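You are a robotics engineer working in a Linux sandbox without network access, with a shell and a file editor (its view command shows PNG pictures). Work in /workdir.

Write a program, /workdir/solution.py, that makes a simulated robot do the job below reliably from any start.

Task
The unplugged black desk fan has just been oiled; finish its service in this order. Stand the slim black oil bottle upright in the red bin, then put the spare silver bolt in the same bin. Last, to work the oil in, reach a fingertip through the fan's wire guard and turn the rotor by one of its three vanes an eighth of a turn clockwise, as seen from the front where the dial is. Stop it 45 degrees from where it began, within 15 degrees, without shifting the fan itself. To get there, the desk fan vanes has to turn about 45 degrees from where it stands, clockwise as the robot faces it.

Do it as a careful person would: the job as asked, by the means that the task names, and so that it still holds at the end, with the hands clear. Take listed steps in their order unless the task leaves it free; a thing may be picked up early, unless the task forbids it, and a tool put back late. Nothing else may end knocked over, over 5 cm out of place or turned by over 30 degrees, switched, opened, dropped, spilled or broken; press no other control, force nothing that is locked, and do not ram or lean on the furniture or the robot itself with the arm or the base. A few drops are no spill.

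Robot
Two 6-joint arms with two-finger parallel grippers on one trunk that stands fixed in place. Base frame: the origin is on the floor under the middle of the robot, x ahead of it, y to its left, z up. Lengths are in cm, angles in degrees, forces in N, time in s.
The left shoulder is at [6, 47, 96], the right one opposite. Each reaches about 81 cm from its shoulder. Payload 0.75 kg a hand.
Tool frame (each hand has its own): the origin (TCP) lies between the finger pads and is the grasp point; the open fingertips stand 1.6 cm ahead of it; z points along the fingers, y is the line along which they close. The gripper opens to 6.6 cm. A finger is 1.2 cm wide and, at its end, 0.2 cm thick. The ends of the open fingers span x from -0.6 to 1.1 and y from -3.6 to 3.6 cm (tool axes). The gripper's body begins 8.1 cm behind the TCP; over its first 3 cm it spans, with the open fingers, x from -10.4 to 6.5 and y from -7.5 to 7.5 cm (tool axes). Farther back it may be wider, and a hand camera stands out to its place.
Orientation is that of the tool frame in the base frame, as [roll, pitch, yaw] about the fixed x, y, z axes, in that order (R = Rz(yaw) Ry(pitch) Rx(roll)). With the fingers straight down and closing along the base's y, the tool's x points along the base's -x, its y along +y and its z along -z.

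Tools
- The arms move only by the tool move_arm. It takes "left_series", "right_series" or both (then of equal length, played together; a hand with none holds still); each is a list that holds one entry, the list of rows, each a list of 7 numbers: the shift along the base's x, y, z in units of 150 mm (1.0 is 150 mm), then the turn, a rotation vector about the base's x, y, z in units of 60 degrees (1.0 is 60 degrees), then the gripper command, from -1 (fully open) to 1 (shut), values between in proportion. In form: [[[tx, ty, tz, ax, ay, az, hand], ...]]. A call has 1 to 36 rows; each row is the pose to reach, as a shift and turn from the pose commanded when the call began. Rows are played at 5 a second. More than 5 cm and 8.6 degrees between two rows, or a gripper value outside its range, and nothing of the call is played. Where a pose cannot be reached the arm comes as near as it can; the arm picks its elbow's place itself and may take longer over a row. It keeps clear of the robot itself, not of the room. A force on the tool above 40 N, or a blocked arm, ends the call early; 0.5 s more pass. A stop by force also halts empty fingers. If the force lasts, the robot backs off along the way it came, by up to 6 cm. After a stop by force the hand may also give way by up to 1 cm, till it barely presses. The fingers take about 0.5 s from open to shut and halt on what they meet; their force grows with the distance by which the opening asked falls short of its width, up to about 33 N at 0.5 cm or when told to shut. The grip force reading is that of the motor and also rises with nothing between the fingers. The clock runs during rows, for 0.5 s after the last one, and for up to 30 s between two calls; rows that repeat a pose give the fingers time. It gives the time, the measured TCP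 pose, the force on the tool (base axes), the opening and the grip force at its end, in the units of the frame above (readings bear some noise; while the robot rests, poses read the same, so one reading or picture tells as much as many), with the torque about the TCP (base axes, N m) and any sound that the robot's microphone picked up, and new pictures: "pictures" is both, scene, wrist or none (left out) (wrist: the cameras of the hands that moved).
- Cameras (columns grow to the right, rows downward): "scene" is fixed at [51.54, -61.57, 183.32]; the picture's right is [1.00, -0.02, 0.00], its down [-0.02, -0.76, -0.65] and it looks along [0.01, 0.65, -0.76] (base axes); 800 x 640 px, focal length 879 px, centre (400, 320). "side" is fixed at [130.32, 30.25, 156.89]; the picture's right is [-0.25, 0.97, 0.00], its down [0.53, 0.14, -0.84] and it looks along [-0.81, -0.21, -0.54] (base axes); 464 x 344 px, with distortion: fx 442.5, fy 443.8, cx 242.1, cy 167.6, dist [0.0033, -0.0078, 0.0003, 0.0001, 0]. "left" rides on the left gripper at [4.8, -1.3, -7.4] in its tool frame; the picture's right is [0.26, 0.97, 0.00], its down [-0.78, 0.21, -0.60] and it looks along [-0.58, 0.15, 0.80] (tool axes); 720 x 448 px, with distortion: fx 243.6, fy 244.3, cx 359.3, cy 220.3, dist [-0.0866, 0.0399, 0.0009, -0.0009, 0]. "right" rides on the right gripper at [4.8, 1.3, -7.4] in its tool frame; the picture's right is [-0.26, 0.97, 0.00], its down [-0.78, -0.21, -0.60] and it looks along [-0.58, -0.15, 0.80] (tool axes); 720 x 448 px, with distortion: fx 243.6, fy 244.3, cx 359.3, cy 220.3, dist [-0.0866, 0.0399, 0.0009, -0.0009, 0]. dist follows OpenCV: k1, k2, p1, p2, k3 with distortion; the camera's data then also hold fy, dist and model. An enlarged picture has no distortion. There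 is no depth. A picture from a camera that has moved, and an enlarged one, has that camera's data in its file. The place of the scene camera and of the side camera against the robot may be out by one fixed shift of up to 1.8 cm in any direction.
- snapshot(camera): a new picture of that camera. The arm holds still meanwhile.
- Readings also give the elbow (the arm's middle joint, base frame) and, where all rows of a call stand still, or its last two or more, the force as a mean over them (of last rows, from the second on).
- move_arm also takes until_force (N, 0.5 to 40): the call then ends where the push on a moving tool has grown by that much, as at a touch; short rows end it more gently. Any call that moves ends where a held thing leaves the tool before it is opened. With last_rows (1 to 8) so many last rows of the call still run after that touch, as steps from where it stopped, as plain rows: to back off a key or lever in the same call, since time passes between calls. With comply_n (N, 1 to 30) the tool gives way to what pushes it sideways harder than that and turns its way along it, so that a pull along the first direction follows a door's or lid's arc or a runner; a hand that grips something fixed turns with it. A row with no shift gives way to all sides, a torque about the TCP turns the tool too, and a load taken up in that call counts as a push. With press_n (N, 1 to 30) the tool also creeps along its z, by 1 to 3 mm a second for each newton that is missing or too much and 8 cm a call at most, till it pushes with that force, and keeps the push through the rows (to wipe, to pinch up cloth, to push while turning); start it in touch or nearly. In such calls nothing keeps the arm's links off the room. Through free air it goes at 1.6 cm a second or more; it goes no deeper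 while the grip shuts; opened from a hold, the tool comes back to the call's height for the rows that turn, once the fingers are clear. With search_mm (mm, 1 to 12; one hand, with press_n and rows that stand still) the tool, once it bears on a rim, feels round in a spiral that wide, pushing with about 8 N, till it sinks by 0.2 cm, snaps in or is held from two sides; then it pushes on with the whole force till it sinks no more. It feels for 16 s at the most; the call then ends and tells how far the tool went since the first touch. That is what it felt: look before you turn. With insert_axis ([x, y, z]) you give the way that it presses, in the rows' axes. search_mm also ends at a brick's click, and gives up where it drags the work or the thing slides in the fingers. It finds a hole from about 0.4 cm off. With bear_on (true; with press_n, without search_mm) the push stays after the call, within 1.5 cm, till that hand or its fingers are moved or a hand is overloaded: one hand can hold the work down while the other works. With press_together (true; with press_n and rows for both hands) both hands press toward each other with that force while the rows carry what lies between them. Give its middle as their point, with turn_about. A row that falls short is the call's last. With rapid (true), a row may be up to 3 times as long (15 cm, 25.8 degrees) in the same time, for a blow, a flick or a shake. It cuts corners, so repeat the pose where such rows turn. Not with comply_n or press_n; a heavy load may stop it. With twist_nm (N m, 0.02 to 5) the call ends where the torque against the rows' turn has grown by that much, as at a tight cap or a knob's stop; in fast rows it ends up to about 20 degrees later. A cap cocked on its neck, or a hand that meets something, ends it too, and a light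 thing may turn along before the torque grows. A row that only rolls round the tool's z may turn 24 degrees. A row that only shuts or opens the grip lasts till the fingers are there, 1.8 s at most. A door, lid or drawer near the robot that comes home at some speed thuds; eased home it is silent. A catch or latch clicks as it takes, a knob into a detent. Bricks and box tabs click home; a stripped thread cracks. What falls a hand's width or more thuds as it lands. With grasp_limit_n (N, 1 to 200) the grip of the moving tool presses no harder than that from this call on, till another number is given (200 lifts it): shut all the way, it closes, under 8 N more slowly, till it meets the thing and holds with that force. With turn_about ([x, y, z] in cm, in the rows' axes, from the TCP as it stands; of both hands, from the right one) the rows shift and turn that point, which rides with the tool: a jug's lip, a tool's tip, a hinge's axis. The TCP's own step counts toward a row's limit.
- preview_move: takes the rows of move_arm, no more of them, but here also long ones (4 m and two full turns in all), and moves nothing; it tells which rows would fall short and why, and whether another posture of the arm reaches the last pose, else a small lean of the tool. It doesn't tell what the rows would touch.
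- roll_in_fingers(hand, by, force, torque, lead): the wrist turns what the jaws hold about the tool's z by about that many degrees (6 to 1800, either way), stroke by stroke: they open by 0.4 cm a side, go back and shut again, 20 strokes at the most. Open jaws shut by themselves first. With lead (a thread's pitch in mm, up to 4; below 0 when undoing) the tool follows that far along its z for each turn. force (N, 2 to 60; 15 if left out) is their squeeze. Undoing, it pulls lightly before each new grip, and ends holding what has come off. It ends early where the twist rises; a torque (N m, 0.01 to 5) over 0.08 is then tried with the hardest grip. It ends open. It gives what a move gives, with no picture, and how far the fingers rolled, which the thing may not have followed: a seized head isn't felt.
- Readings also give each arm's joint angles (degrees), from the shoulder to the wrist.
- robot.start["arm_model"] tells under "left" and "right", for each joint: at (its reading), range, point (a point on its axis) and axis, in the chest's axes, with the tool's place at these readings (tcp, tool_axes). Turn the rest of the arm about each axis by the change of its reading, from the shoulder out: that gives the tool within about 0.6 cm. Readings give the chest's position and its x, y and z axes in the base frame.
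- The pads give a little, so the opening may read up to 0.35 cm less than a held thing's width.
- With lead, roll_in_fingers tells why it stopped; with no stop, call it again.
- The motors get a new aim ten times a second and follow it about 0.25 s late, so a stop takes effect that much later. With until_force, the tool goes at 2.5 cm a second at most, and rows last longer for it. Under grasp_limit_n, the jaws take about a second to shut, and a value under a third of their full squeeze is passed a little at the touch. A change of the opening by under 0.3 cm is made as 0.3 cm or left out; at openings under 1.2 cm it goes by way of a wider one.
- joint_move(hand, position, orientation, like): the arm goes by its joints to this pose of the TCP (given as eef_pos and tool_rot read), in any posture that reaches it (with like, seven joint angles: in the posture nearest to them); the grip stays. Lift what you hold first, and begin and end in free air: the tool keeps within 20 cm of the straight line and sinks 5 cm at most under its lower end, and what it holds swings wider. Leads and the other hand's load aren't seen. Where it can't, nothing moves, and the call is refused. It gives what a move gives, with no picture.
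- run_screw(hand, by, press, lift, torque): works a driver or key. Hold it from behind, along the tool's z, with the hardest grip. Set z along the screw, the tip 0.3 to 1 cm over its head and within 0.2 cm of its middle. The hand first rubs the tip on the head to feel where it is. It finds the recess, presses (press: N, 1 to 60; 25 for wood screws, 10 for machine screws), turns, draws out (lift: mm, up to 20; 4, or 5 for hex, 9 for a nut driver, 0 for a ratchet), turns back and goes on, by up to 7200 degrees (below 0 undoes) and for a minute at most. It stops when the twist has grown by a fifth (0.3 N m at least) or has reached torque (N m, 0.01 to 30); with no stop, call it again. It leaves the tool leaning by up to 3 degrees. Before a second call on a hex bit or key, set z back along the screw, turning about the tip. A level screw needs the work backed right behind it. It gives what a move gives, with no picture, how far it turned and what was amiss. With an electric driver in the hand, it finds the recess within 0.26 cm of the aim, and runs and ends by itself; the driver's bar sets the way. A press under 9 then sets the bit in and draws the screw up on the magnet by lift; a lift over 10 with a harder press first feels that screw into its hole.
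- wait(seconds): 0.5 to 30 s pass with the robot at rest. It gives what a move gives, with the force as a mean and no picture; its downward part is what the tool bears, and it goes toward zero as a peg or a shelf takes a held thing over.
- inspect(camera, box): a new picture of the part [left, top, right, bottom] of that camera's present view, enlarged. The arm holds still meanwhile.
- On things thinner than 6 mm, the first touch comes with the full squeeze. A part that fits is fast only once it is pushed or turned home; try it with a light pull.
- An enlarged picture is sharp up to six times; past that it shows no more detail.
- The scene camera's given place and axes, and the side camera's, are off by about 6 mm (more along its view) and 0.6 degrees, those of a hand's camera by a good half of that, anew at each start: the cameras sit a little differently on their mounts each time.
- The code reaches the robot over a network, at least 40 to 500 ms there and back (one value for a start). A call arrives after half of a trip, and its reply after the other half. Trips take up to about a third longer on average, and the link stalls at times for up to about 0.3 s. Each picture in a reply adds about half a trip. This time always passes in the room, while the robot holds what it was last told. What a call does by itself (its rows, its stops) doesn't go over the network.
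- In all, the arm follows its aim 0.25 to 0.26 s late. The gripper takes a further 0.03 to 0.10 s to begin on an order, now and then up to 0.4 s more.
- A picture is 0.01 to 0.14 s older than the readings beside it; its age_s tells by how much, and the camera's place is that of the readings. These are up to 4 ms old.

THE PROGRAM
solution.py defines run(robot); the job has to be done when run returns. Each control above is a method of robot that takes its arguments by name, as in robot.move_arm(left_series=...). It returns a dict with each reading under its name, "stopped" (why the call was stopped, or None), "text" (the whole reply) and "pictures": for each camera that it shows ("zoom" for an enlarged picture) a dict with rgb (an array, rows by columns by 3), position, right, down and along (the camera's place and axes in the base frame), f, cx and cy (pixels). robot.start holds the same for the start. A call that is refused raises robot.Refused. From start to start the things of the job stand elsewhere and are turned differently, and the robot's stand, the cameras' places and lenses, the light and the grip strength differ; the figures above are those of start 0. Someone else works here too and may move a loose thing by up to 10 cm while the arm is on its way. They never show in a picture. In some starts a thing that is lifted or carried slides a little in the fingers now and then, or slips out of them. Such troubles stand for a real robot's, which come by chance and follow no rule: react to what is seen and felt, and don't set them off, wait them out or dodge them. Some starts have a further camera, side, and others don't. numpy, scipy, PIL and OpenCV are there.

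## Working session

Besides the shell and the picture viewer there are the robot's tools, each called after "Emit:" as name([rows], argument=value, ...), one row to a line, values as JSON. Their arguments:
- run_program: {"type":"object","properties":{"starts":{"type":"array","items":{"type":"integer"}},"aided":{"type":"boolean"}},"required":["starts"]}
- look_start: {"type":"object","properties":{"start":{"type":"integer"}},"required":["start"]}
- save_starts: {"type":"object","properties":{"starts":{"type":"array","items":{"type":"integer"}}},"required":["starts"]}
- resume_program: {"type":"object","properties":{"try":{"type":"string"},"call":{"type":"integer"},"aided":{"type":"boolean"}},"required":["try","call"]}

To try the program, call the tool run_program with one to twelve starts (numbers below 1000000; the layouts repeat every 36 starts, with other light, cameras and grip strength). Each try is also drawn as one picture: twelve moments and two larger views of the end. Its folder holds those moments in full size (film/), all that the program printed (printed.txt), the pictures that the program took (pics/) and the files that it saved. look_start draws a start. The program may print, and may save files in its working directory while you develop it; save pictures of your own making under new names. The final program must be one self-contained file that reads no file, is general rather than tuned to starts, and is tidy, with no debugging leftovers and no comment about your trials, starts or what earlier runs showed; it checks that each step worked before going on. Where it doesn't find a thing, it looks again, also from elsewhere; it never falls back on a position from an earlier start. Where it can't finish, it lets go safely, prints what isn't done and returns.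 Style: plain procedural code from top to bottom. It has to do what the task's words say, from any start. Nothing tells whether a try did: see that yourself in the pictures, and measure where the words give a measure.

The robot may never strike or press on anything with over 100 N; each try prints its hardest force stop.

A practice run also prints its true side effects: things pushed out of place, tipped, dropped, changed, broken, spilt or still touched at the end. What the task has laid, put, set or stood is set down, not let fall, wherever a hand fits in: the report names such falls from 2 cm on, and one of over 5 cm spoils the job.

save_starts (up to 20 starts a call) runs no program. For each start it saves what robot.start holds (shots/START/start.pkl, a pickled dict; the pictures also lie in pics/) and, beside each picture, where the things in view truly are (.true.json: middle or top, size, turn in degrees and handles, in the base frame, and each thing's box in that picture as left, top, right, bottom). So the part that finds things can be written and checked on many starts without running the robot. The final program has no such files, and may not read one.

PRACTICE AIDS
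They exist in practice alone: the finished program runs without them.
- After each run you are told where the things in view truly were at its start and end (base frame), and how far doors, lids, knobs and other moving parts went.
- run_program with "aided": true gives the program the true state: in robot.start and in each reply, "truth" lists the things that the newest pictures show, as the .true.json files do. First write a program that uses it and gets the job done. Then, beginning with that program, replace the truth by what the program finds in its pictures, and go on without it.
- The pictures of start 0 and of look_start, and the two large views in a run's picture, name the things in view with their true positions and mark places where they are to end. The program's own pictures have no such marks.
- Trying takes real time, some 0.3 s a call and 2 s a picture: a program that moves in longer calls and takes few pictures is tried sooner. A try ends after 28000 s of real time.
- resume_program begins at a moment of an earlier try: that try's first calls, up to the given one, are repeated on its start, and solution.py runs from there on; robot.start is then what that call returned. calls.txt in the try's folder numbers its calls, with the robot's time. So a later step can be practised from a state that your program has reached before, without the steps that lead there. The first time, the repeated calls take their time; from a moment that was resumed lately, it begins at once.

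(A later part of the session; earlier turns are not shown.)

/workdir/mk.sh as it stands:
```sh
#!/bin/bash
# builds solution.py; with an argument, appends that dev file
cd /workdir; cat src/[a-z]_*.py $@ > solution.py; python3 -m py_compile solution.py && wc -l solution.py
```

```bash
cd /workdir; ./mk.sh; for d in runs/057_*; do echo == $d; grep -E "CAL|PICK|PUT|STOP|BACK|None" $d/trace.txt | grep -v touch | cut -c1-100 | head -24; done
```

```text
1495 solution.py
== runs/057_start3843
[0 0s]  find foot None  
[0 0s]  find bottle None   0.10
[30 154s] CAL 38(3) 45(3) 45(2) 44(1) 45(3) 58(1) 42(1) 59(1) 53(1) 58(1) [ 0.9  0.5  0.5 -2.1  1.9 
[44 227s] PICK bottle right >  (array([-0.9,  0. , -1.2]), 'ax -141') w 3.31
[71 270s] PUT bottle [54.2 -0.2 91.5] w 5.23
[86 333s] PICK bottle left   (array([-1. ,  0. , -1.1]), 'ax -133') w 3.46
[129 386s] PUT bottle [63.5 13.2 91.8] w 5.25
[151 451s] PICK bolt right >  (array([0.7, 0. , 1.1]), 'ax -171') w 0.85
[171 481s] PUT bolt [53.3  2.5 85.9] w 2.44
[193 540s] PICK bolt left   (array([0.2, 0. , 1.5]), 'ax -29') w 0.85
[227 581s] PUT bolt [62.4 19.  86.2] w 2.43
== runs/057_start3881
[25 124s] CAL 36(3) 45(2) 48(1) 39(2) 41(2) 53(1) 41(2) 54(1) 55(1) 52(2) [ 0.1  0.1  0.1 -1.3 -2.  
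[38 186s] PICK bottle right   (array([ 0.2,  0. , -0.5]), 'ax -134') w 3.31
[81 241s] PUT bottle [56.3 -1.9 92. ] w 5.18
[104 308s] PICK bolt right   (array([ 1.6, -0. ,  0.7]), 'ax -10') w 0.84
[136 348s] PUT bolt [54.6  8.  88.3] w 2.45
== runs/057_start5004
[0 0s]  find bin None   0.28
[25 123s] CAL 45(2) 53(1) 55(1) 42(1) 49(2) 47(2) 44(2) 48(1) 49(2) 61(2) [ 1.3  0.3  0.3 -3.5 -0.9 
[39 207s] PICK bottle left   (array([ 0.5,  0. , -0.1]), 'ax -149') w 3.36
[82 268s] PUT bottle [71.1 22.9 92.3] w 5.24
[87 280s]  find bottle None   0.04 0.04 0.03
[109 398s] PICK bolt right >  (array([ 1.6, -0. ,  1.1]), 'ax 8') w 0.84
[132 436s] PUT bolt [53.4  3.6 85.6] w 2.44
[137 449s]  find bottle None   -0.12 -0.08 0.09
[160 556s] PICK bolt left   (array([0. , 0. , 1.4]), 'ax -30') w 0.84
[193 602s] PUT bolt [66.1 18.8 86.3] w 2.44
== runs/057_start5263
[0 0s]  find bolt None   0.16
[25 118s] CAL 40(3) 49(1) 49(1) 49(1) 44(1) 51(2) 42(1) 50(1) 53(1) 48(1) [-1.5  0.5  0.1  4.  -1.9 
[47 201s] BACK
[64 232s] BACK
[77 259s] PICK bottle right   (array([-0.1,  0. , -0.8]), 'ax -134') w 3.33
[105 328s] PUT bottle [ 55.4 -14.9  91. ] w 5.22
[120 389s] PICK bottle right >  (array([-0.5,  0. , -1.4]), 'ax -124') w 3.45
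[146 428s] PUT bottle [52.8 -7.7 91.5] w 5.22
[167 495s] BACK
[180 522s] PICK bottle left   (array([ 1.2,  0. , -0.2]), 'ax -151') w 3.15
[224 574s] PUT bottle [54.2  1.8 92. ] w 5.22
[246 638s] PICK bolt right >  (array([-0.1, -0. ,  1.3]), 'ax -21') w 0.84
[266 670s] PUT bolt [51.8 -7.2 86.1] w 2.43
[288 733s] PICK bolt left   (array([0.1, 0. , 1.5]), 'ax -46') w 0.84
[321 775s] PUT bolt [60.2  9.5 86.9] w 2.43
== runs/057_start5781
[25 122s] CAL 36(3) 47(2) 52(1) 50(2) 47(0) 60(1) 45(0) 60(0) 51(1) 55(1) [-0.7  0.2  0.   2.   0.7 
[38 186s] PICK bottle left   (array([ 0.3,  0. , -0.1]), 'ax -154') w 3.35
[83 240s] PUT bottle [69.8  8.3 92.5] w 5.24
[105 305s] PICK bolt right >  (array([ 0. , -0. ,  1.3]), 'ax -27') w 0.83
[125 334s] PUT bolt [53.3  3.5 86.2] w 2.41
[147 399s] PICK bolt left   (array([ 0.5, -0. ,  1.4]), 'ax -154') w 0.85
[181 440s] PUT bolt [65.   7.3 88.8] w 2.45
== runs/057_start5818
[0 0s]  find foot None   0.04
[0 0s]  find bottle None   0.08
[30 159s] CAL 39(2) 53(1) 52(1) 53(1) 47(1) 59(1) 46(2) 56(1) 55(1) 57(1) [ 0.2  0.1  0.1 -0.2  0.8 
[43 225s] PICK bottle right >  (array([-0.9,  0. , -1. ]), 'ax -141') w 3.47
[68 270s] PUT bottle [54.1  0.1 91.3] w 5.2
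[83 329s] PICK bottle left   (array([-0.9,  0. , -1.3]), 'ax -135') w 3.43
[127 389s] PUT bottle [63.5 21.9 92. ] w 5.24
[149 457s] PICK bolt right >  (array([-0.7, -0. ,  1.1]), 'ax 172') w 0.85
[171 492s] PUT bolt [53.5  1.8 85.9] w 2.41
[193 554s] PICK bolt left   (array([-0.4,  0. ,  1.6]), 'ax 151') w 0.85
[227 600s] PUT bolt [59.2 18.3 86.5] w 2.41
```

```bash
cd /workdir; ./mk.sh; python3 dev/lint.py; cp solution.py old/solution_058.py; grep -n -E "truth|pickle|open\(|print\(" solution.py | cut -c1-130
```

```text
1495 solution.py
undefined set()
unused ['run']
lines 1495 long []
1477:    print("Not done: %s; %s." % (", ".join(steps), reason))
1493:        print("Done: bottle and bolt are in the bin, and the rotor has turned by %.0f degrees." % turned)
```

Emit:
run_program(starts=[7005,7043,7081,7119,7157,7195,7233,7271,7273,7311,7352,7391], aided=false)

```text
start 7005: the program ran to its end; ended at 679 s after 281 calls; force stops 0; side effects: sealed contact oil bottle was let fall 3 cm into its place; picture: runs/058_start7005/film.png
truly, at the start (base frame, cm): sealed contact oil bottle middle [56.7, -4.7, 91.5], turned 99.0 degrees; bolt middle [57.2, -22.4, 85.9], turned -15.0 degrees; rework bin middle [67.2, 7.1, 88.0], turned 93.0 degrees; desk fan vanes middle [69.3, -20.0, 111.5], turned to -0.0 degrees (shut 0.0, open 180.0)
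truly, at the end (base frame, cm): sealed contact oil bottle middle [69.0, 8.9, 91.8], turned 86.0 degrees; rework bin top [67.2, 7.1, 85.3], turned 94.0 degrees; bolt middle [63.0, 5.1, 86.1], turned -32.0 degrees; rework bin middle [67.2, 7.1, 88.0], turned 94.0 degrees; desk fan vanes middle [69.4, -20.0, 111.5], turned to 44.3 degrees (shut 0.0, open 180.0); desk fan speed dial middle [66.5, -20.0, 89.7], turned to 0.0 degrees (shut 0.0, open 120.0); desk fan middle [73.5, -20.0, 104.9], turned -90.0 degrees
truly, parts that move: desk fan vanes turns from 0 (shut) to 180 (open) degrees: -0 at the start, -0 to 44.3 on the way, 44.3 at the end; desk fan speed dial turns from 0 (shut) to 120 (open) degrees: 0 at the start, 0 to 0 on the way, 0 at the end; insulation tester power switch turns from -7 (shut) to 7 (open) degrees: -7 at the start, -7 to -7 on the way, -7 at the end; programming jig power switch turns from -7 (shut) to 7 (open) degrees: -7 at the start, -7 to -7 on the way, -7 at the end; programming jig flash key slides from 0 (shut) to 3 (open) mm: -0 at the start, -0 to -0 on the way, -0 at the end; programming jig test key slides from 0 (shut) to 3 (open) mm: -0 at the start, -0 to -0 on the way, -0 at the end; programming jig clamp turns from 0 (shut) to 80 (open) degrees: -0 at the start, -0 to -0 on the way, -0 at the end; insulation tester hood turns from 0 (shut) to 80 (open) degrees: -0 at the start, -0 to -0 on the way, -0 at the end
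Done: bottle and bolt are in the bin, and the rotor has turned by 44 degrees.

start 7043: the program ran to its end; ended at 598 s after 240 calls; force stops 0; side effects: none; picture: runs/058_start7043/film.png
truly, at the start (base frame, cm): sealed contact oil bottle middle [55.3, -0.1, 91.5], turned 11.0 degrees; rework bin top [56.1, 16.4, 85.3], turned -34.0 degrees; bolt middle [55.8, -17.2, 85.9], turned -154.0 degrees; rework bin middle [56.1, 16.4, 88.0], turned -34.0 degrees; desk fan vanes middle [69.3, -15.0, 111.5], turned to -0.0 degrees (shut 0.0, open 180.0)
truly, at the end (base frame, cm): sealed contact oil bottle middle [54.5, 11.8, 91.8], turned 43.0 degrees; rework bin top [56.1, 16.4, 85.3], turned -34.0 degrees; bolt middle [61.1, 18.0, 86.2], turned -153.0 degrees; rework bin middle [56.1, 16.4, 88.0], turned -34.0 degrees; desk fan vanes middle [69.3, -15.0, 111.5], turned to 41.3 degrees (shut 0.0, open 180.0); desk fan speed dial middle [66.5, -15.0, 89.7], turned to 0.0 degrees (shut 0.0, open 120.0); desk fan middle [73.5, -15.0, 104.9], turned -90.0 degrees
truly, parts that move: desk fan vanes turns from 0 (shut) to 180 (open) degrees: -0 at the start, -0 to 41.3 on the way, 41.3 at the end; desk fan speed dial turns from 0 (shut) to 120 (open) degrees: 0 at the start, 0 to 0 on the way, 0 at the end; insulation tester power switch turns from -7 (shut) to 7 (open) degrees: -7 at the start, -7 to -7 on the way, -7 at the end; programming jig power switch turns from -7 (shut) to 7 (open) degrees: -7 at the start, -7 to -7 on the way, -7 at the end; programming jig flash key slides from 0 (shut) to 3 (open) mm: -0 at the start, -0 to -0 on the way, -0 at the end; programming jig test key slides from 0 (shut) to 3 (open) mm: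 -0 at the start, -0 to -0 on the way, -0 at the end; programming jig clamp turns from 0 (shut) to 80 (open) degrees: -0 at the start, -0 to -0 on the way, -0 at the end; insulation tester hood turns from 0 (shut) to 80 (open) degrees: -0 at the start, -0 to -0 on the way, -0 at the end
Done: bottle and bolt are in the bin, and the rotor has turned by 41 degrees.

start 7081: the program ran to its end; ended at 600 s after 241 calls; force stops 0; side effects: none; picture: runs/058_start7081/film.png
truly, at the start (base frame, cm): sealed contact oil bottle middle [52.6, -2.7, 91.5], turned -110.0 degrees; rework bin top [61.2, 10.9, 85.3], turned 155.0 degrees; bolt middle [57.2, -11.2, 85.9], turned -152.0 degrees; rework bin middle [61.2, 10.9, 88.0], turned 155.0 degrees; desk fan vanes middle [69.3, -20.0, 111.5], turned to -0.0 degrees (shut 0.0, open 180.0)
truly, at the end (base frame, cm): sealed contact oil bottle middle [61.9, 4.6, 91.8], turned -103.0 degrees; rework bin top [61.2, 10.9, 85.3], turned 155.0 degrees; bolt middle [64.1, 13.0, 86.2], turned -30.0 degrees; rework bin middle [61.2, 10.9, 88.0], turned 155.0 degrees; desk fan vanes middle [69.4, -20.1, 111.5], turned to 43.2 degrees (shut 0.0, open 180.0); desk fan speed dial middle [66.5, -20.1, 89.7], turned to 0.0 degrees (shut 0.0, open 120.0); desk fan middle [73.5, -20.0, 104.9], turned -90.0 degrees
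truly, parts that move: desk fan vanes turns from 0 (shut) to 180 (open) degrees: -0 at the start, -0 to 43.2 on the way, 43.2 at the end; desk fan speed dial turns from 0 (shut) to 120 (open) degrees: 0 at the start, 0 to 0 on the way, 0 at the end; insulation tester power switch turns from -7 (shut) to 7 (open) degrees: -7 at the start, -7 to -7 on the way, -7 at the end; programming jig power switch turns from -7 (shut) to 7 (open) degrees: -7 at the start, -7 to -7 on the way, -7 at the end; programming jig flash key slides from 0 (shut) to 3 (open) mm: -0 at the start, -0 to -0 on the way, -0 at the end; programming jig test key slides from 0 (shut) to 3 (open) mm: -0 at the start, -0 to -0 on the way, -0 at the end; insulation tester voltage dial turns from -70 (shut) to 70 (open) degrees: -70 at the start, -70 to -70 on the way, -70 at the end; programming jig clamp turns from 0 (shut) to 80 (open) degrees: -0 at the start, -0 to -0 on the way, -0 at the end
Done: bottle and bolt are in the bin, and the rotor has turned by 42 degrees.

start 7119: the program ran to its end; ended at 724 s after 299 calls; force stops 0; side effects: none; picture: runs/058_start7119/film.png
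truly, at the start (base frame, cm): sealed contact oil bottle middle [53.8, -10.4, 91.5], turned 54.0 degrees; rework bin top [61.5, 17.9, 85.3], turned 8.0 degrees; bolt middle [52.6, -19.3, 85.9], turned -44.0 degrees; rework bin middle [61.5, 17.9, 88.0], turned 8.0 degrees; desk fan vanes middle [69.3, -20.0, 111.5], turned to -0.0 degrees (shut 0.0, open 180.0)
truly, at the end (base frame, cm): sealed contact oil bottle middle [63.3, 13.3, 91.8], turned 53.0 degrees; rework bin top [61.5, 17.9, 85.3], turned 8.0 degrees; bolt middle [63.0, 18.0, 86.0], turned 7.0 degrees; rework bin middle [61.5, 17.9, 88.0], turned 8.0 degrees; desk fan vanes middle [69.4, -20.0, 111.5], turned to 44.9 degrees (shut 0.0, open 180.0); desk fan speed dial middle [66.5, -20.1, 89.7], turned to 0.0 degrees (shut 0.0, open 120.0); desk fan middle [73.5, -20.0, 104.9], turned -90.0 degrees
truly, parts that move: desk fan vanes turns from 0 (shut) to 180 (open) degrees: -0 at the start, -0 to 44.9 on the way, 44.9 at the end; desk fan speed dial turns from 0 (shut) to 120 (open) degrees: 0 at the start, 0 to 0 on the way, 0 at the end; programming jig power switch turns from -7 (shut) to 7 (open) degrees: -7 at the start, -7 to -7 on the way, -7 at the end; programming jig flash key slides from 0 (shut) to 3 (open) mm: -0 at the start, -0 to -0 on the way, -0 at the end; programming jig test key slides from 0 (shut) to 3 (open) mm: -0 at the start, -0 to -0 on the way, -0 at the end; insulation tester power switch turns from -7 (shut) to 7 (open) degrees: -7 at the start, -7 to -7 on the way, -7 at the end; programming jig clamp turns from 0 (shut) to 80 (open) degrees: -0 at the start, -0 to -0 on the way, -0 at the end; insulation tester hood turns from 0 (shut) to 80 (open) degrees: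 -0 at the start, -0 to -0 on the way, -0 at the end
Done: bottle and bolt are in the bin, and the rotor has turned by 44 degrees.

start 7157: the program ran to its end; ended at 679 s after 266 calls; force stops 0; side effects: none; picture: runs/058_start7157/film.png
truly, at the start (base frame, cm): sealed contact oil bottle middle [53.2, -13.3, 91.5], turned 57.0 degrees; rework bin top [55.3, 3.4, 85.3], turned -6.0 degrees; bolt middle [50.7, -21.8, 85.9], turned -1.0 degrees; rework bin middle [55.3, 3.4, 88.0], turned -6.0 degrees; desk fan vanes middle [69.3, -25.0, 111.5], turned to -0.0 degrees (shut 0.0, open 180.0)
truly, at the end (base frame, cm): sealed contact oil bottle middle [53.6, -2.1, 91.8], turned 48.0 degrees; rework bin top [55.1, 3.3, 85.3], turned -7.0 degrees; bolt middle [57.2, 5.5, 85.8], turned -67.0 degrees; rework bin middle [55.1, 3.3, 88.0], turned -7.0 degrees; desk fan vanes middle [69.4, -25.0, 111.5], turned to 42.0 degrees (shut 0.0, open 180.0); desk fan speed dial middle [66.5, -25.1, 89.7], turned to 0.0 degrees (shut 0.0, open 120.0); desk fan middle [73.5, -25.0, 104.9], turned -90.0 degrees
truly, parts that move: desk fan vanes turns from 0 (shut) to 180 (open) degrees: -0 at the start, -0 to 42 on the way, 42 at the end; desk fan speed dial turns from 0 (shut) to 120 (open) degrees: 0 at the start, 0 to 0 on the way, 0 at the end; programming jig power switch turns from -7 (shut) to 7 (open) degrees: -7 at the start, -7 to -7 on the way, -7 at the end; programming jig flash key slides from 0 (shut) to 3 (open) mm: -0 at the start, -0 to -0 on the way, -0 at the end; programming jig test key slides from 0 (shut) to 3 (open) mm: -0 at the start, -0 to -0 on the way, -0 at the end; insulation tester power switch turns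 from -7 (shut) to 7 (open) degrees: -7 at the start, -7 to -7 on the way, -7 at the end; insulation tester voltage dial turns from -70 (shut) to 70 (open) degrees: -70 at the start, -70 to -70 on the way, -70 at the end; programming jig clamp turns from 0 (shut) to 80 (open) degrees: -0 at the start, -0 to -0 on the way, -0 at the end
Done: bottle and bolt are in the bin, and the rotor has turned by 41 degrees.

start 7195: the program ran to its end; ended at 513 s after 211 calls; force stops 0; side effects: none; picture: runs/058_start7195/film.png
truly, at the start (base frame, cm): sealed contact oil bottle middle [50.8, 2.7, 91.5], turned 20.0 degrees; rework bin top [63.7, 12.2, 85.3], turned -159.0 degrees; bolt middle [57.4, -3.4, 85.9], turned 145.0 degrees; rework bin middle [63.7, 12.2, 88.0], turned -159.0 degrees; desk fan vanes middle [69.3, -15.0, 111.5], turned to -0.0 degrees (shut 0.0, open 180.0)
truly, at the end (base frame, cm): sealed contact oil bottle middle [64.1, 7.9, 91.8], turned 14.0 degrees; rework bin top [63.8, 12.1, 85.3], turned -159.0 degrees; bolt middle [67.0, 13.5, 86.0], turned 127.0 degrees; rework bin middle [63.8, 12.1, 88.0], turned -159.0 degrees; desk fan vanes middle [69.4, -15.0, 111.5], turned to 42.7 degrees (shut 0.0, open 180.0); desk fan speed dial middle [66.5, -15.0, 89.7], turned to 0.0 degrees (shut 0.0, open 120.0); desk fan middle [73.5, -15.0, 104.9], turned -90.0 degrees
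truly, parts that move: desk fan vanes turns from 0 (shut) to 180 (open) degrees: -0 at the start, -0 to 42.7 on the way, 42.7 at the end; desk fan speed dial turns from 0 (shut) to 120 (open) degrees: 0 at the start, 0 to 0 on the way, 0 at the end; insulation tester power switch turns from -7 (shut) to 7 (open) degrees: -7 at the start, -7 to -7 on the way, -7 at the end; programming jig power switch turns from -7 (shut) to 7 (open) degrees: -7 at the start, -7 to -7 on the way, -7 at the end; programming jig flash key slides from 0 (shut) to 3 (open) mm: -0 at the start, -0 to -0 on the way, -0 at the end; programming jig test key slides from 0 (shut) to 3 (open) mm: -0 at the start, -0 to -0 on the way, -0 at the end; programming jig clamp turns from 0 (shut) to 80 (open) degrees: -0 at the start, -0 to -0 on the way, -0 at the end; insulation tester hood turns from 0 (shut) to 80 (open) degrees: -0 at the start, -0 to -0 on the way, -0 at the end
Done: bottle and bolt are in the bin, and the rotor has turned by 42 degrees.

start 7233: the program ran to its end; ended at 727 s after 304 calls; force stops 0; side effects: none; picture: runs/058_start7233/film.png
truly, at the start (base frame, cm): sealed contact oil bottle middle [56.5, -4.0, 91.5], turned 153.0 degrees; rework bin top [60.2, 14.4, 85.3], turned 168.0 degrees; bolt middle [52.4, -19.7, 85.9], turned 63.0 degrees; rework bin middle [60.2, 14.4, 88.0], turned 168.0 degrees; desk fan vanes middle [69.3, -15.0, 111.5], turned to -0.0 degrees (shut 0.0, open 180.0)
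truly, at the end (base frame, cm): sealed contact oil bottle middle [62.5, 8.5, 91.8], turned -172.0 degrees; rework bin top [60.2, 14.4, 85.3], turned 168.0 degrees; bolt middle [61.4, 14.6, 86.0], turned -24.0 degrees; rework bin middle [60.2, 14.4, 88.0], turned 168.0 degrees; desk fan vanes middle [69.4, -15.1, 111.5], turned to 42.1 degrees (shut 0.0, open 180.0); desk fan speed dial middle [66.5, -15.1, 89.7], turned to 0.0 degrees (shut 0.0, open 120.0); desk fan middle [73.5, -15.0, 104.9], turned -89.0 degrees
truly, parts that move: desk fan vanes turns from 0 (shut) to 180 (open) degrees: -0 at the start, -0 to 42.1 on the way, 42.1 at the end; desk fan speed dial turns from 0 (shut) to 120 (open) degrees: 0 at the start, 0 to 0 on the way, 0 at the end; insulation tester power switch turns from -7 (shut) to 7 (open) degrees: -7 at the start, -7 to -7 on the way, -7 at the end; programming jig power switch turns from -7 (shut) to 7 (open) degrees: -7 at the start, -7 to -7 on the way, -7 at the end; programming jig flash key slides from 0 (shut) to 3 (open) mm: -0 at the start, -0 to -0 on the way, -0 at the end; programming jig test key slides from 0 (shut) to 3 (open) mm: -0 at the start, -0 to -0 on the way, -0 at the end; programming jig clamp turns from 0 (shut) to 80 (open) degrees: -0 at the start, -0 to -0 on the way, -0 at the end; insulation tester hood turns from 0 (shut) to 80 (open) degrees: -0 at the start, -0 to -0 on the way, -0 at the end
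Done: bottle and bolt are in the bin, and the rotor has turned by 42 degrees.

start 7271: the program ran to its end; ended at 570 s after 241 calls; force stops 0; side effects: none; picture: runs/058_start7271/film.png
truly, at the start (base frame, cm): sealed contact oil bottle middle [52.0, -4.7, 91.5], turned 174.0 degrees; rework bin top [63.6, 17.7, 85.3], turned -74.0 degrees; bolt middle [58.2, -25.4, 85.9], turned -121.0 degrees; rework bin middle [63.6, 17.7, 88.0], turned -74.0 degrees; desk fan vanes middle [69.3, -15.0, 111.5], turned to -0.0 degrees (shut 0.0, open 180.0)
truly, at the end (base frame, cm): sealed contact oil bottle middle [69.1, 17.8, 91.8], turned -150.0 degrees; rework bin top [63.7, 17.8, 85.3], turned -74.0 degrees; bolt middle [64.5, 17.0, 86.2], turned -73.0 degrees; rework bin middle [63.7, 17.8, 88.0], turned -74.0 degrees; desk fan vanes middle [69.4, -15.1, 111.5], turned to 42.6 degrees (shut 0.0, open 180.0); desk fan speed dial middle [66.6, -15.2, 89.7], turned to 0.0 degrees (shut 0.0, open 120.0); desk fan middle [73.6, -15.1, 104.9], turned -89.0 degrees
truly, parts that move: desk fan vanes turns from 0 (shut) to 180 (open) degrees: -0 at the start, -0 to 42.6 on the way, 42.6 at the end; desk fan speed dial turns from 0 (shut) to 120 (open) degrees: 0 at the start, 0 to 0 on the way, 0 at the end; insulation tester power switch turns from -7 (shut) to 7 (open) degrees: -7 at the start, -7 to -7 on the way, -7 at the end; programming jig power switch turns from -7 (shut) to 7 (open) degrees: -7 at the start, -7 to -7 on the way, -7 at the end; programming jig flash key slides from 0 (shut) to 3 (open) mm: -0 at the start, -0 to -0 on the way, -0 at the end; programming jig test key slides from 0 (shut) to 3 (open)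 mm: -0 at the start, -0 to -0 on the way, -0 at the end; programming jig clamp turns from 0 (shut) to 80 (open) degrees: -0 at the start, -0 to -0 on the way, -0 at the end; insulation tester hood turns from 0 (shut) to 80 (open) degrees: -0 at the start, -0 to -0 on the way, -0 at the end
Done: bottle and bolt are in the bin, and the rotor has turned by 41 degrees.

start 7273: the program ran to its end; ended at 724 s after 294 calls; force stops 0; side effects: none; picture: runs/058_start7273/film.png
truly, at the start (base frame, cm): sealed contact oil bottle middle [50.1, -9.5, 91.5], turned 113.0 degrees; rework bin top [55.3, 12.7, 85.3], turned 121.0 degrees; bolt middle [52.4, -19.7, 85.9], turned 49.0 degrees; rework bin middle [55.3, 12.7, 88.0], turned 121.0 degrees; desk fan vanes middle [69.3, -20.0, 111.5], turned to -0.0 degrees (shut 0.0, open 180.0)
truly, at the end (base frame, cm): sealed contact oil bottle middle [61.8, 12.9, 91.8], turned 143.0 degrees; rework bin top [55.3, 12.7, 85.3], turned 122.0 degrees; bolt middle [56.1, 13.0, 86.1], turned -58.0 degrees; rework bin middle [55.3, 12.7, 88.0], turned 122.0 degrees; desk fan vanes middle [69.3, -20.0, 111.5], turned to 45.2 degrees (shut 0.0, open 180.0); desk fan speed dial middle [66.5, -20.0, 89.7], turned to 0.0 degrees (shut 0.0, open 120.0); desk fan middle [73.5, -20.0, 104.9], turned -90.0 degrees
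truly, parts that move: desk fan vanes turns from 0 (shut) to 180 (open) degrees: -0 at the start, -0 to 45.2 on the way, 45.2 at the end; desk fan speed dial turns from 0 (shut) to 120 (open) degrees: 0 at the start, 0 to 0 on the way, 0 at the end; programming jig power switch turns from -7 (shut) to 7 (open) degrees: -7 at the start, -7 to -7 on the way, -7 at the end; programming jig test key slides from 0 (shut) to 3 (open) mm: -0 at the start, -0 to -0 on the way, -0 at the end; programming jig flash key slides from 0 (shut) to 3 (open) mm: -0 at the start, -0 to -0 on the way, -0 at the end; insulation tester power switch turns from -7 (shut) to 7 (open) degrees: -7 at the start, -7 to -7 on the way, -7 at the end; programming jig clamp turns from 0 (shut) to 80 (open) degrees: -0 at the start, -0 to -0 on the way, -0 at the end; insulation tester hood turns from 0 (shut) to 80 (open) degrees: -0 at the start, -0 to -0 on the way, -0 at the end
Done: bottle and bolt are in the bin, and the rotor has turned by 45 degrees.

start 7311: the program ran to its end; ended at 675 s after 283 calls; force stops 0; side effects: none; picture: runs/058_start7311/film.png
truly, at the start (base frame, cm): sealed contact oil bottle middle [51.2, -13.0, 91.5], turned 49.0 degrees; rework bin top [56.9, 12.6, 85.3], turned 113.0 degrees; bolt middle [50.5, -21.2, 85.9], turned 73.0 degrees; rework bin middle [56.9, 12.6, 88.0], turned 113.0 degrees; desk fan vanes middle [69.3, -25.0, 111.5], turned to -0.0 degrees (shut 0.0, open 180.0)
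truly, at the end (base frame, cm): sealed contact oil bottle middle [61.9, 13.7, 91.8], turned 109.0 degrees; rework bin top [56.9, 12.6, 85.3], turned 114.0 degrees; bolt middle [56.9, 9.0, 86.0], turned 15.0 degrees; rework bin middle [56.9, 12.6, 88.0], turned 114.0 degrees; desk fan vanes middle [69.4, -25.4, 111.5], turned to 45.3 degrees (shut 0.0, open 180.0); desk fan speed dial middle [66.5, -25.3, 89.7], turned to 0.0 degrees (shut 0.0, open 120.0); desk fan middle [73.5, -25.6, 104.9], turned -93.0 degrees
truly, parts that move: desk fan vanes turns from 0 (shut) to 180 (open) degrees: -0 at the start, -0 to 45.3 on the way, 45.3 at the end; desk fan speed dial turns from 0 (shut) to 120 (open) degrees: 0 at the start, 0 to 0 on the way, 0 at the end; programming jig power switch turns from -7 (shut) to 7 (open) degrees: -7 at the start, -7 to -7 on the way, -7 at the end; programming jig flash key slides from 0 (shut) to 3 (open) mm: -0 at the start, -0 to -0 on the way, -0 at the end; programming jig test key slides from 0 (shut) to 3 (open) mm: -0 at the start, -0 to -0 on the way, -0 at the end; insulation tester power switch turns from -7 (shut) to 7 (open) degrees: -7 at the start, -7 to -7 on the way, -7 at the end; insulation tester voltage dial turns from -70 (shut) to 70 (open) degrees: -70 at the start, -70 to -70 on the way, -70 at the end; programming jig clamp turns from 0 (shut) to 80 (open) degrees: -0 at the start, -0 to -0 on the way, -0 at the end
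Done: bottle and bolt are in the bin, and the rotor has turned by 46 degrees.

start 7352: the program ran to its end; ended at 665 s after 251 calls; force stops 0; side effects: none; picture: runs/058_start7352/film.png
truly, at the start (base frame, cm): sealed contact oil bottle middle [50.7, -4.8, 91.5], turned -174.0 degrees; rework bin top [60.5, 5.1, 85.3], turned -175.0 degrees; bolt middle [50.7, -24.0, 85.9], turned 52.0 degrees; rework bin middle [60.5, 5.1, 88.0], turned -175.0 degrees; desk fan vanes middle [69.3, -20.0, 111.5], turned to -0.0 degrees (shut 0.0, open 180.0)
truly, at the end (base frame, cm): sealed contact oil bottle middle [58.1, -0.4, 91.8], turned -139.0 degrees; rework bin top [60.3, 4.9, 85.3], turned -176.0 degrees; bolt middle [63.4, 6.3, 86.0], turned -100.0 degrees; rework bin middle [60.3, 4.9, 88.0], turned -176.0 degrees; desk fan vanes middle [69.4, -20.1, 111.5], turned to 42.7 degrees (shut 0.0, open 180.0); desk fan speed dial middle [66.5, -20.1, 89.7], turned to 0.0 degrees (shut 0.0, open 120.0); desk fan middle [73.5, -20.0, 104.9], turned -90.0 degrees
truly, parts that move: desk fan vanes turns from 0 (shut) to 180 (open) degrees: -0 at the start, -0 to 42.7 on the way, 42.7 at the end; desk fan speed dial turns from 0 (shut) to 120 (open) degrees: 0 at the start, 0 to 0 on the way, 0 at the end; insulation tester power switch turns from -7 (shut) to 7 (open) degrees: -7 at the start, -7 to -7 on the way, -7 at the end; programming jig power switch turns from -7 (shut) to 7 (open) degrees: -7 at the start, -7 to -7 on the way, -7 at the end; programming jig flash key slides from 0 (shut) to 3 (open) mm: -0 at the start, -0 to -0 on the way, -0 at the end; programming jig clamp turns from 0 (shut) to 80 (open) degrees: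 -0 at the start, -0 to -0 on the way, -0 at the end; programming jig test key slides from 0 (shut) to 3 (open) mm: -0 at the start, -0 to -0 on the way, -0 at the end; insulation tester hood turns from 0 (shut) to 80 (open) degrees: -0 at the start, -0 to -0 on the way, -0 at the end
Done: bottle and bolt are in the bin, and the rotor has turned by 42 degrees.

start 7391: the program ran to its end; ended at 681 s after 281 calls; force stops 0; side effects: none; picture: runs/058_start7391/film.png
truly, at the start (base frame, cm): sealed contact oil bottle middle [51.4, -12.2, 91.5], turned -6.0 degrees; rework bin top [65.9, 18.8, 85.3], turned 172.0 degrees; bolt middle [57.6, -8.5, 85.9], turned -90.0 degrees; rework bin middle [65.9, 18.8, 88.0], turned 172.0 degrees; desk fan vanes middle [69.3, -15.0, 111.5], turned to -0.0 degrees (shut 0.0, open 180.0)
truly, at the end (base frame, cm): sealed contact oil bottle middle [69.6, 21.6, 91.8], turned 47.0 degrees; rework bin top [66.0, 18.8, 85.3], turned 173.0 degrees; bolt middle [67.7, 14.9, 86.2], turned -8.0 degrees; rework bin middle [66.0, 18.8, 88.0], turned 173.0 degrees; desk fan vanes middle [69.4, -15.1, 111.5], turned to 42.6 degrees (shut 0.0, open 180.0); desk fan speed dial middle [66.5, -15.1, 89.7], turned to 0.0 degrees (shut 0.0, open 120.0); desk fan middle [73.6, -15.0, 104.9], turned -89.0 degrees
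truly, parts that move: desk fan vanes turns from 0 (shut) to 180 (open) degrees: -0 at the start, -0 to 42.6 on the way, 42.6 at the end; desk fan speed dial turns from 0 (shut) to 120 (open) degrees: 0 at the start, 0 to 0 on the way, 0 at the end; insulation tester power switch turns from -7 (shut) to 7 (open) degrees: -7 at the start, -7 to -7 on the way, -7 at the end; programming jig power switch turns from -7 (shut) to 7 (open) degrees: -7 at the start, -7 to -7 on the way, -7 at the end; programming jig flash key slides from 0 (shut) to 3 (open) mm: -0 at the start, -0 to -0 on the way, -0 at the end; programming jig test key slides from 0 (shut) to 3 (open) mm: -0 at the start, -0 to -0 on the way, -0 at the end; programming jig clamp turns from 0 (shut) to 80 (open) degrees: -0 at the start, -0 to -0 on the way, -0 at the end; insulation tester hood turns from 0 (shut) to 80 (open) degrees: -0 at the start, -0 to -0 on the way, -0 at the end
Done: bottle and bolt are in the bin, and the rotor has turned by 43 degrees.
```

```bash
cd /workdir && cmp solution.py old/solution_058.py && echo same && wc -l solution.py && ls runs | grep '^058' && for d in runs/058_*; do echo "== $d: waits $(grep -c wait $d/calls.txt), calls $(wc -l < $d/calls.txt)"; cat $d/printed.txt | tail -5; done
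```

```text
same
1495 solution.py
058_start7005
058_start7043
058_start7081
058_start7119
058_start7157
058_start7195
058_start7233
058_start7271
058_start7273
058_start7311
058_start7352
058_start7391
== runs/058_start7005: waits 0, calls 281
Done: bottle and bolt are in the bin, and the rotor has turned by 44 degrees.
== runs/058_start7043: waits 0, calls 240
Done: bottle and bolt are in the bin, and the rotor has turned by 41 degrees.
== runs/058_start7081: waits 0, calls 241
Done: bottle and bolt are in the bin, and the rotor has turned by 42 degrees.
== runs/058_start7119: waits 0, calls 299
Done: bottle and bolt are in the bin, and the rotor has turned by 44 degrees.
== runs/058_start7157: waits 1, calls 266
Done: bottle and bolt are in the bin, and the rotor has turned by 41 degrees.
== runs/058_start7195: waits 0, calls 211
Done: bottle and bolt are in the bin, and the rotor has turned by 42 degrees.
== runs/058_start7233: waits 2, calls 304
Done: bottle and bolt are in the bin, and the rotor has turned by 42 degrees.
== runs/058_start7271: waits 0, calls 241
Done: bottle and bolt are in the bin, and the rotor has turned by 41 degrees.
== runs/058_start7273: waits 0, calls 294
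Done: bottle and bolt are in the bin, and the rotor has turned by 45 degrees.
== runs/058_start7311: waits 0, calls 283
Done: bottle and bolt are in the bin, and the rotor has turned by 46 degrees.
== runs/058_start7352: waits 0, calls 251
Done: bottle and bolt are in the bin, and the rotor has turned by 42 degrees.
== runs/058_start7391: waits 0, calls 281
Done: bottle and bolt are in the bin, and the rotor has turned by 43 degrees.
```

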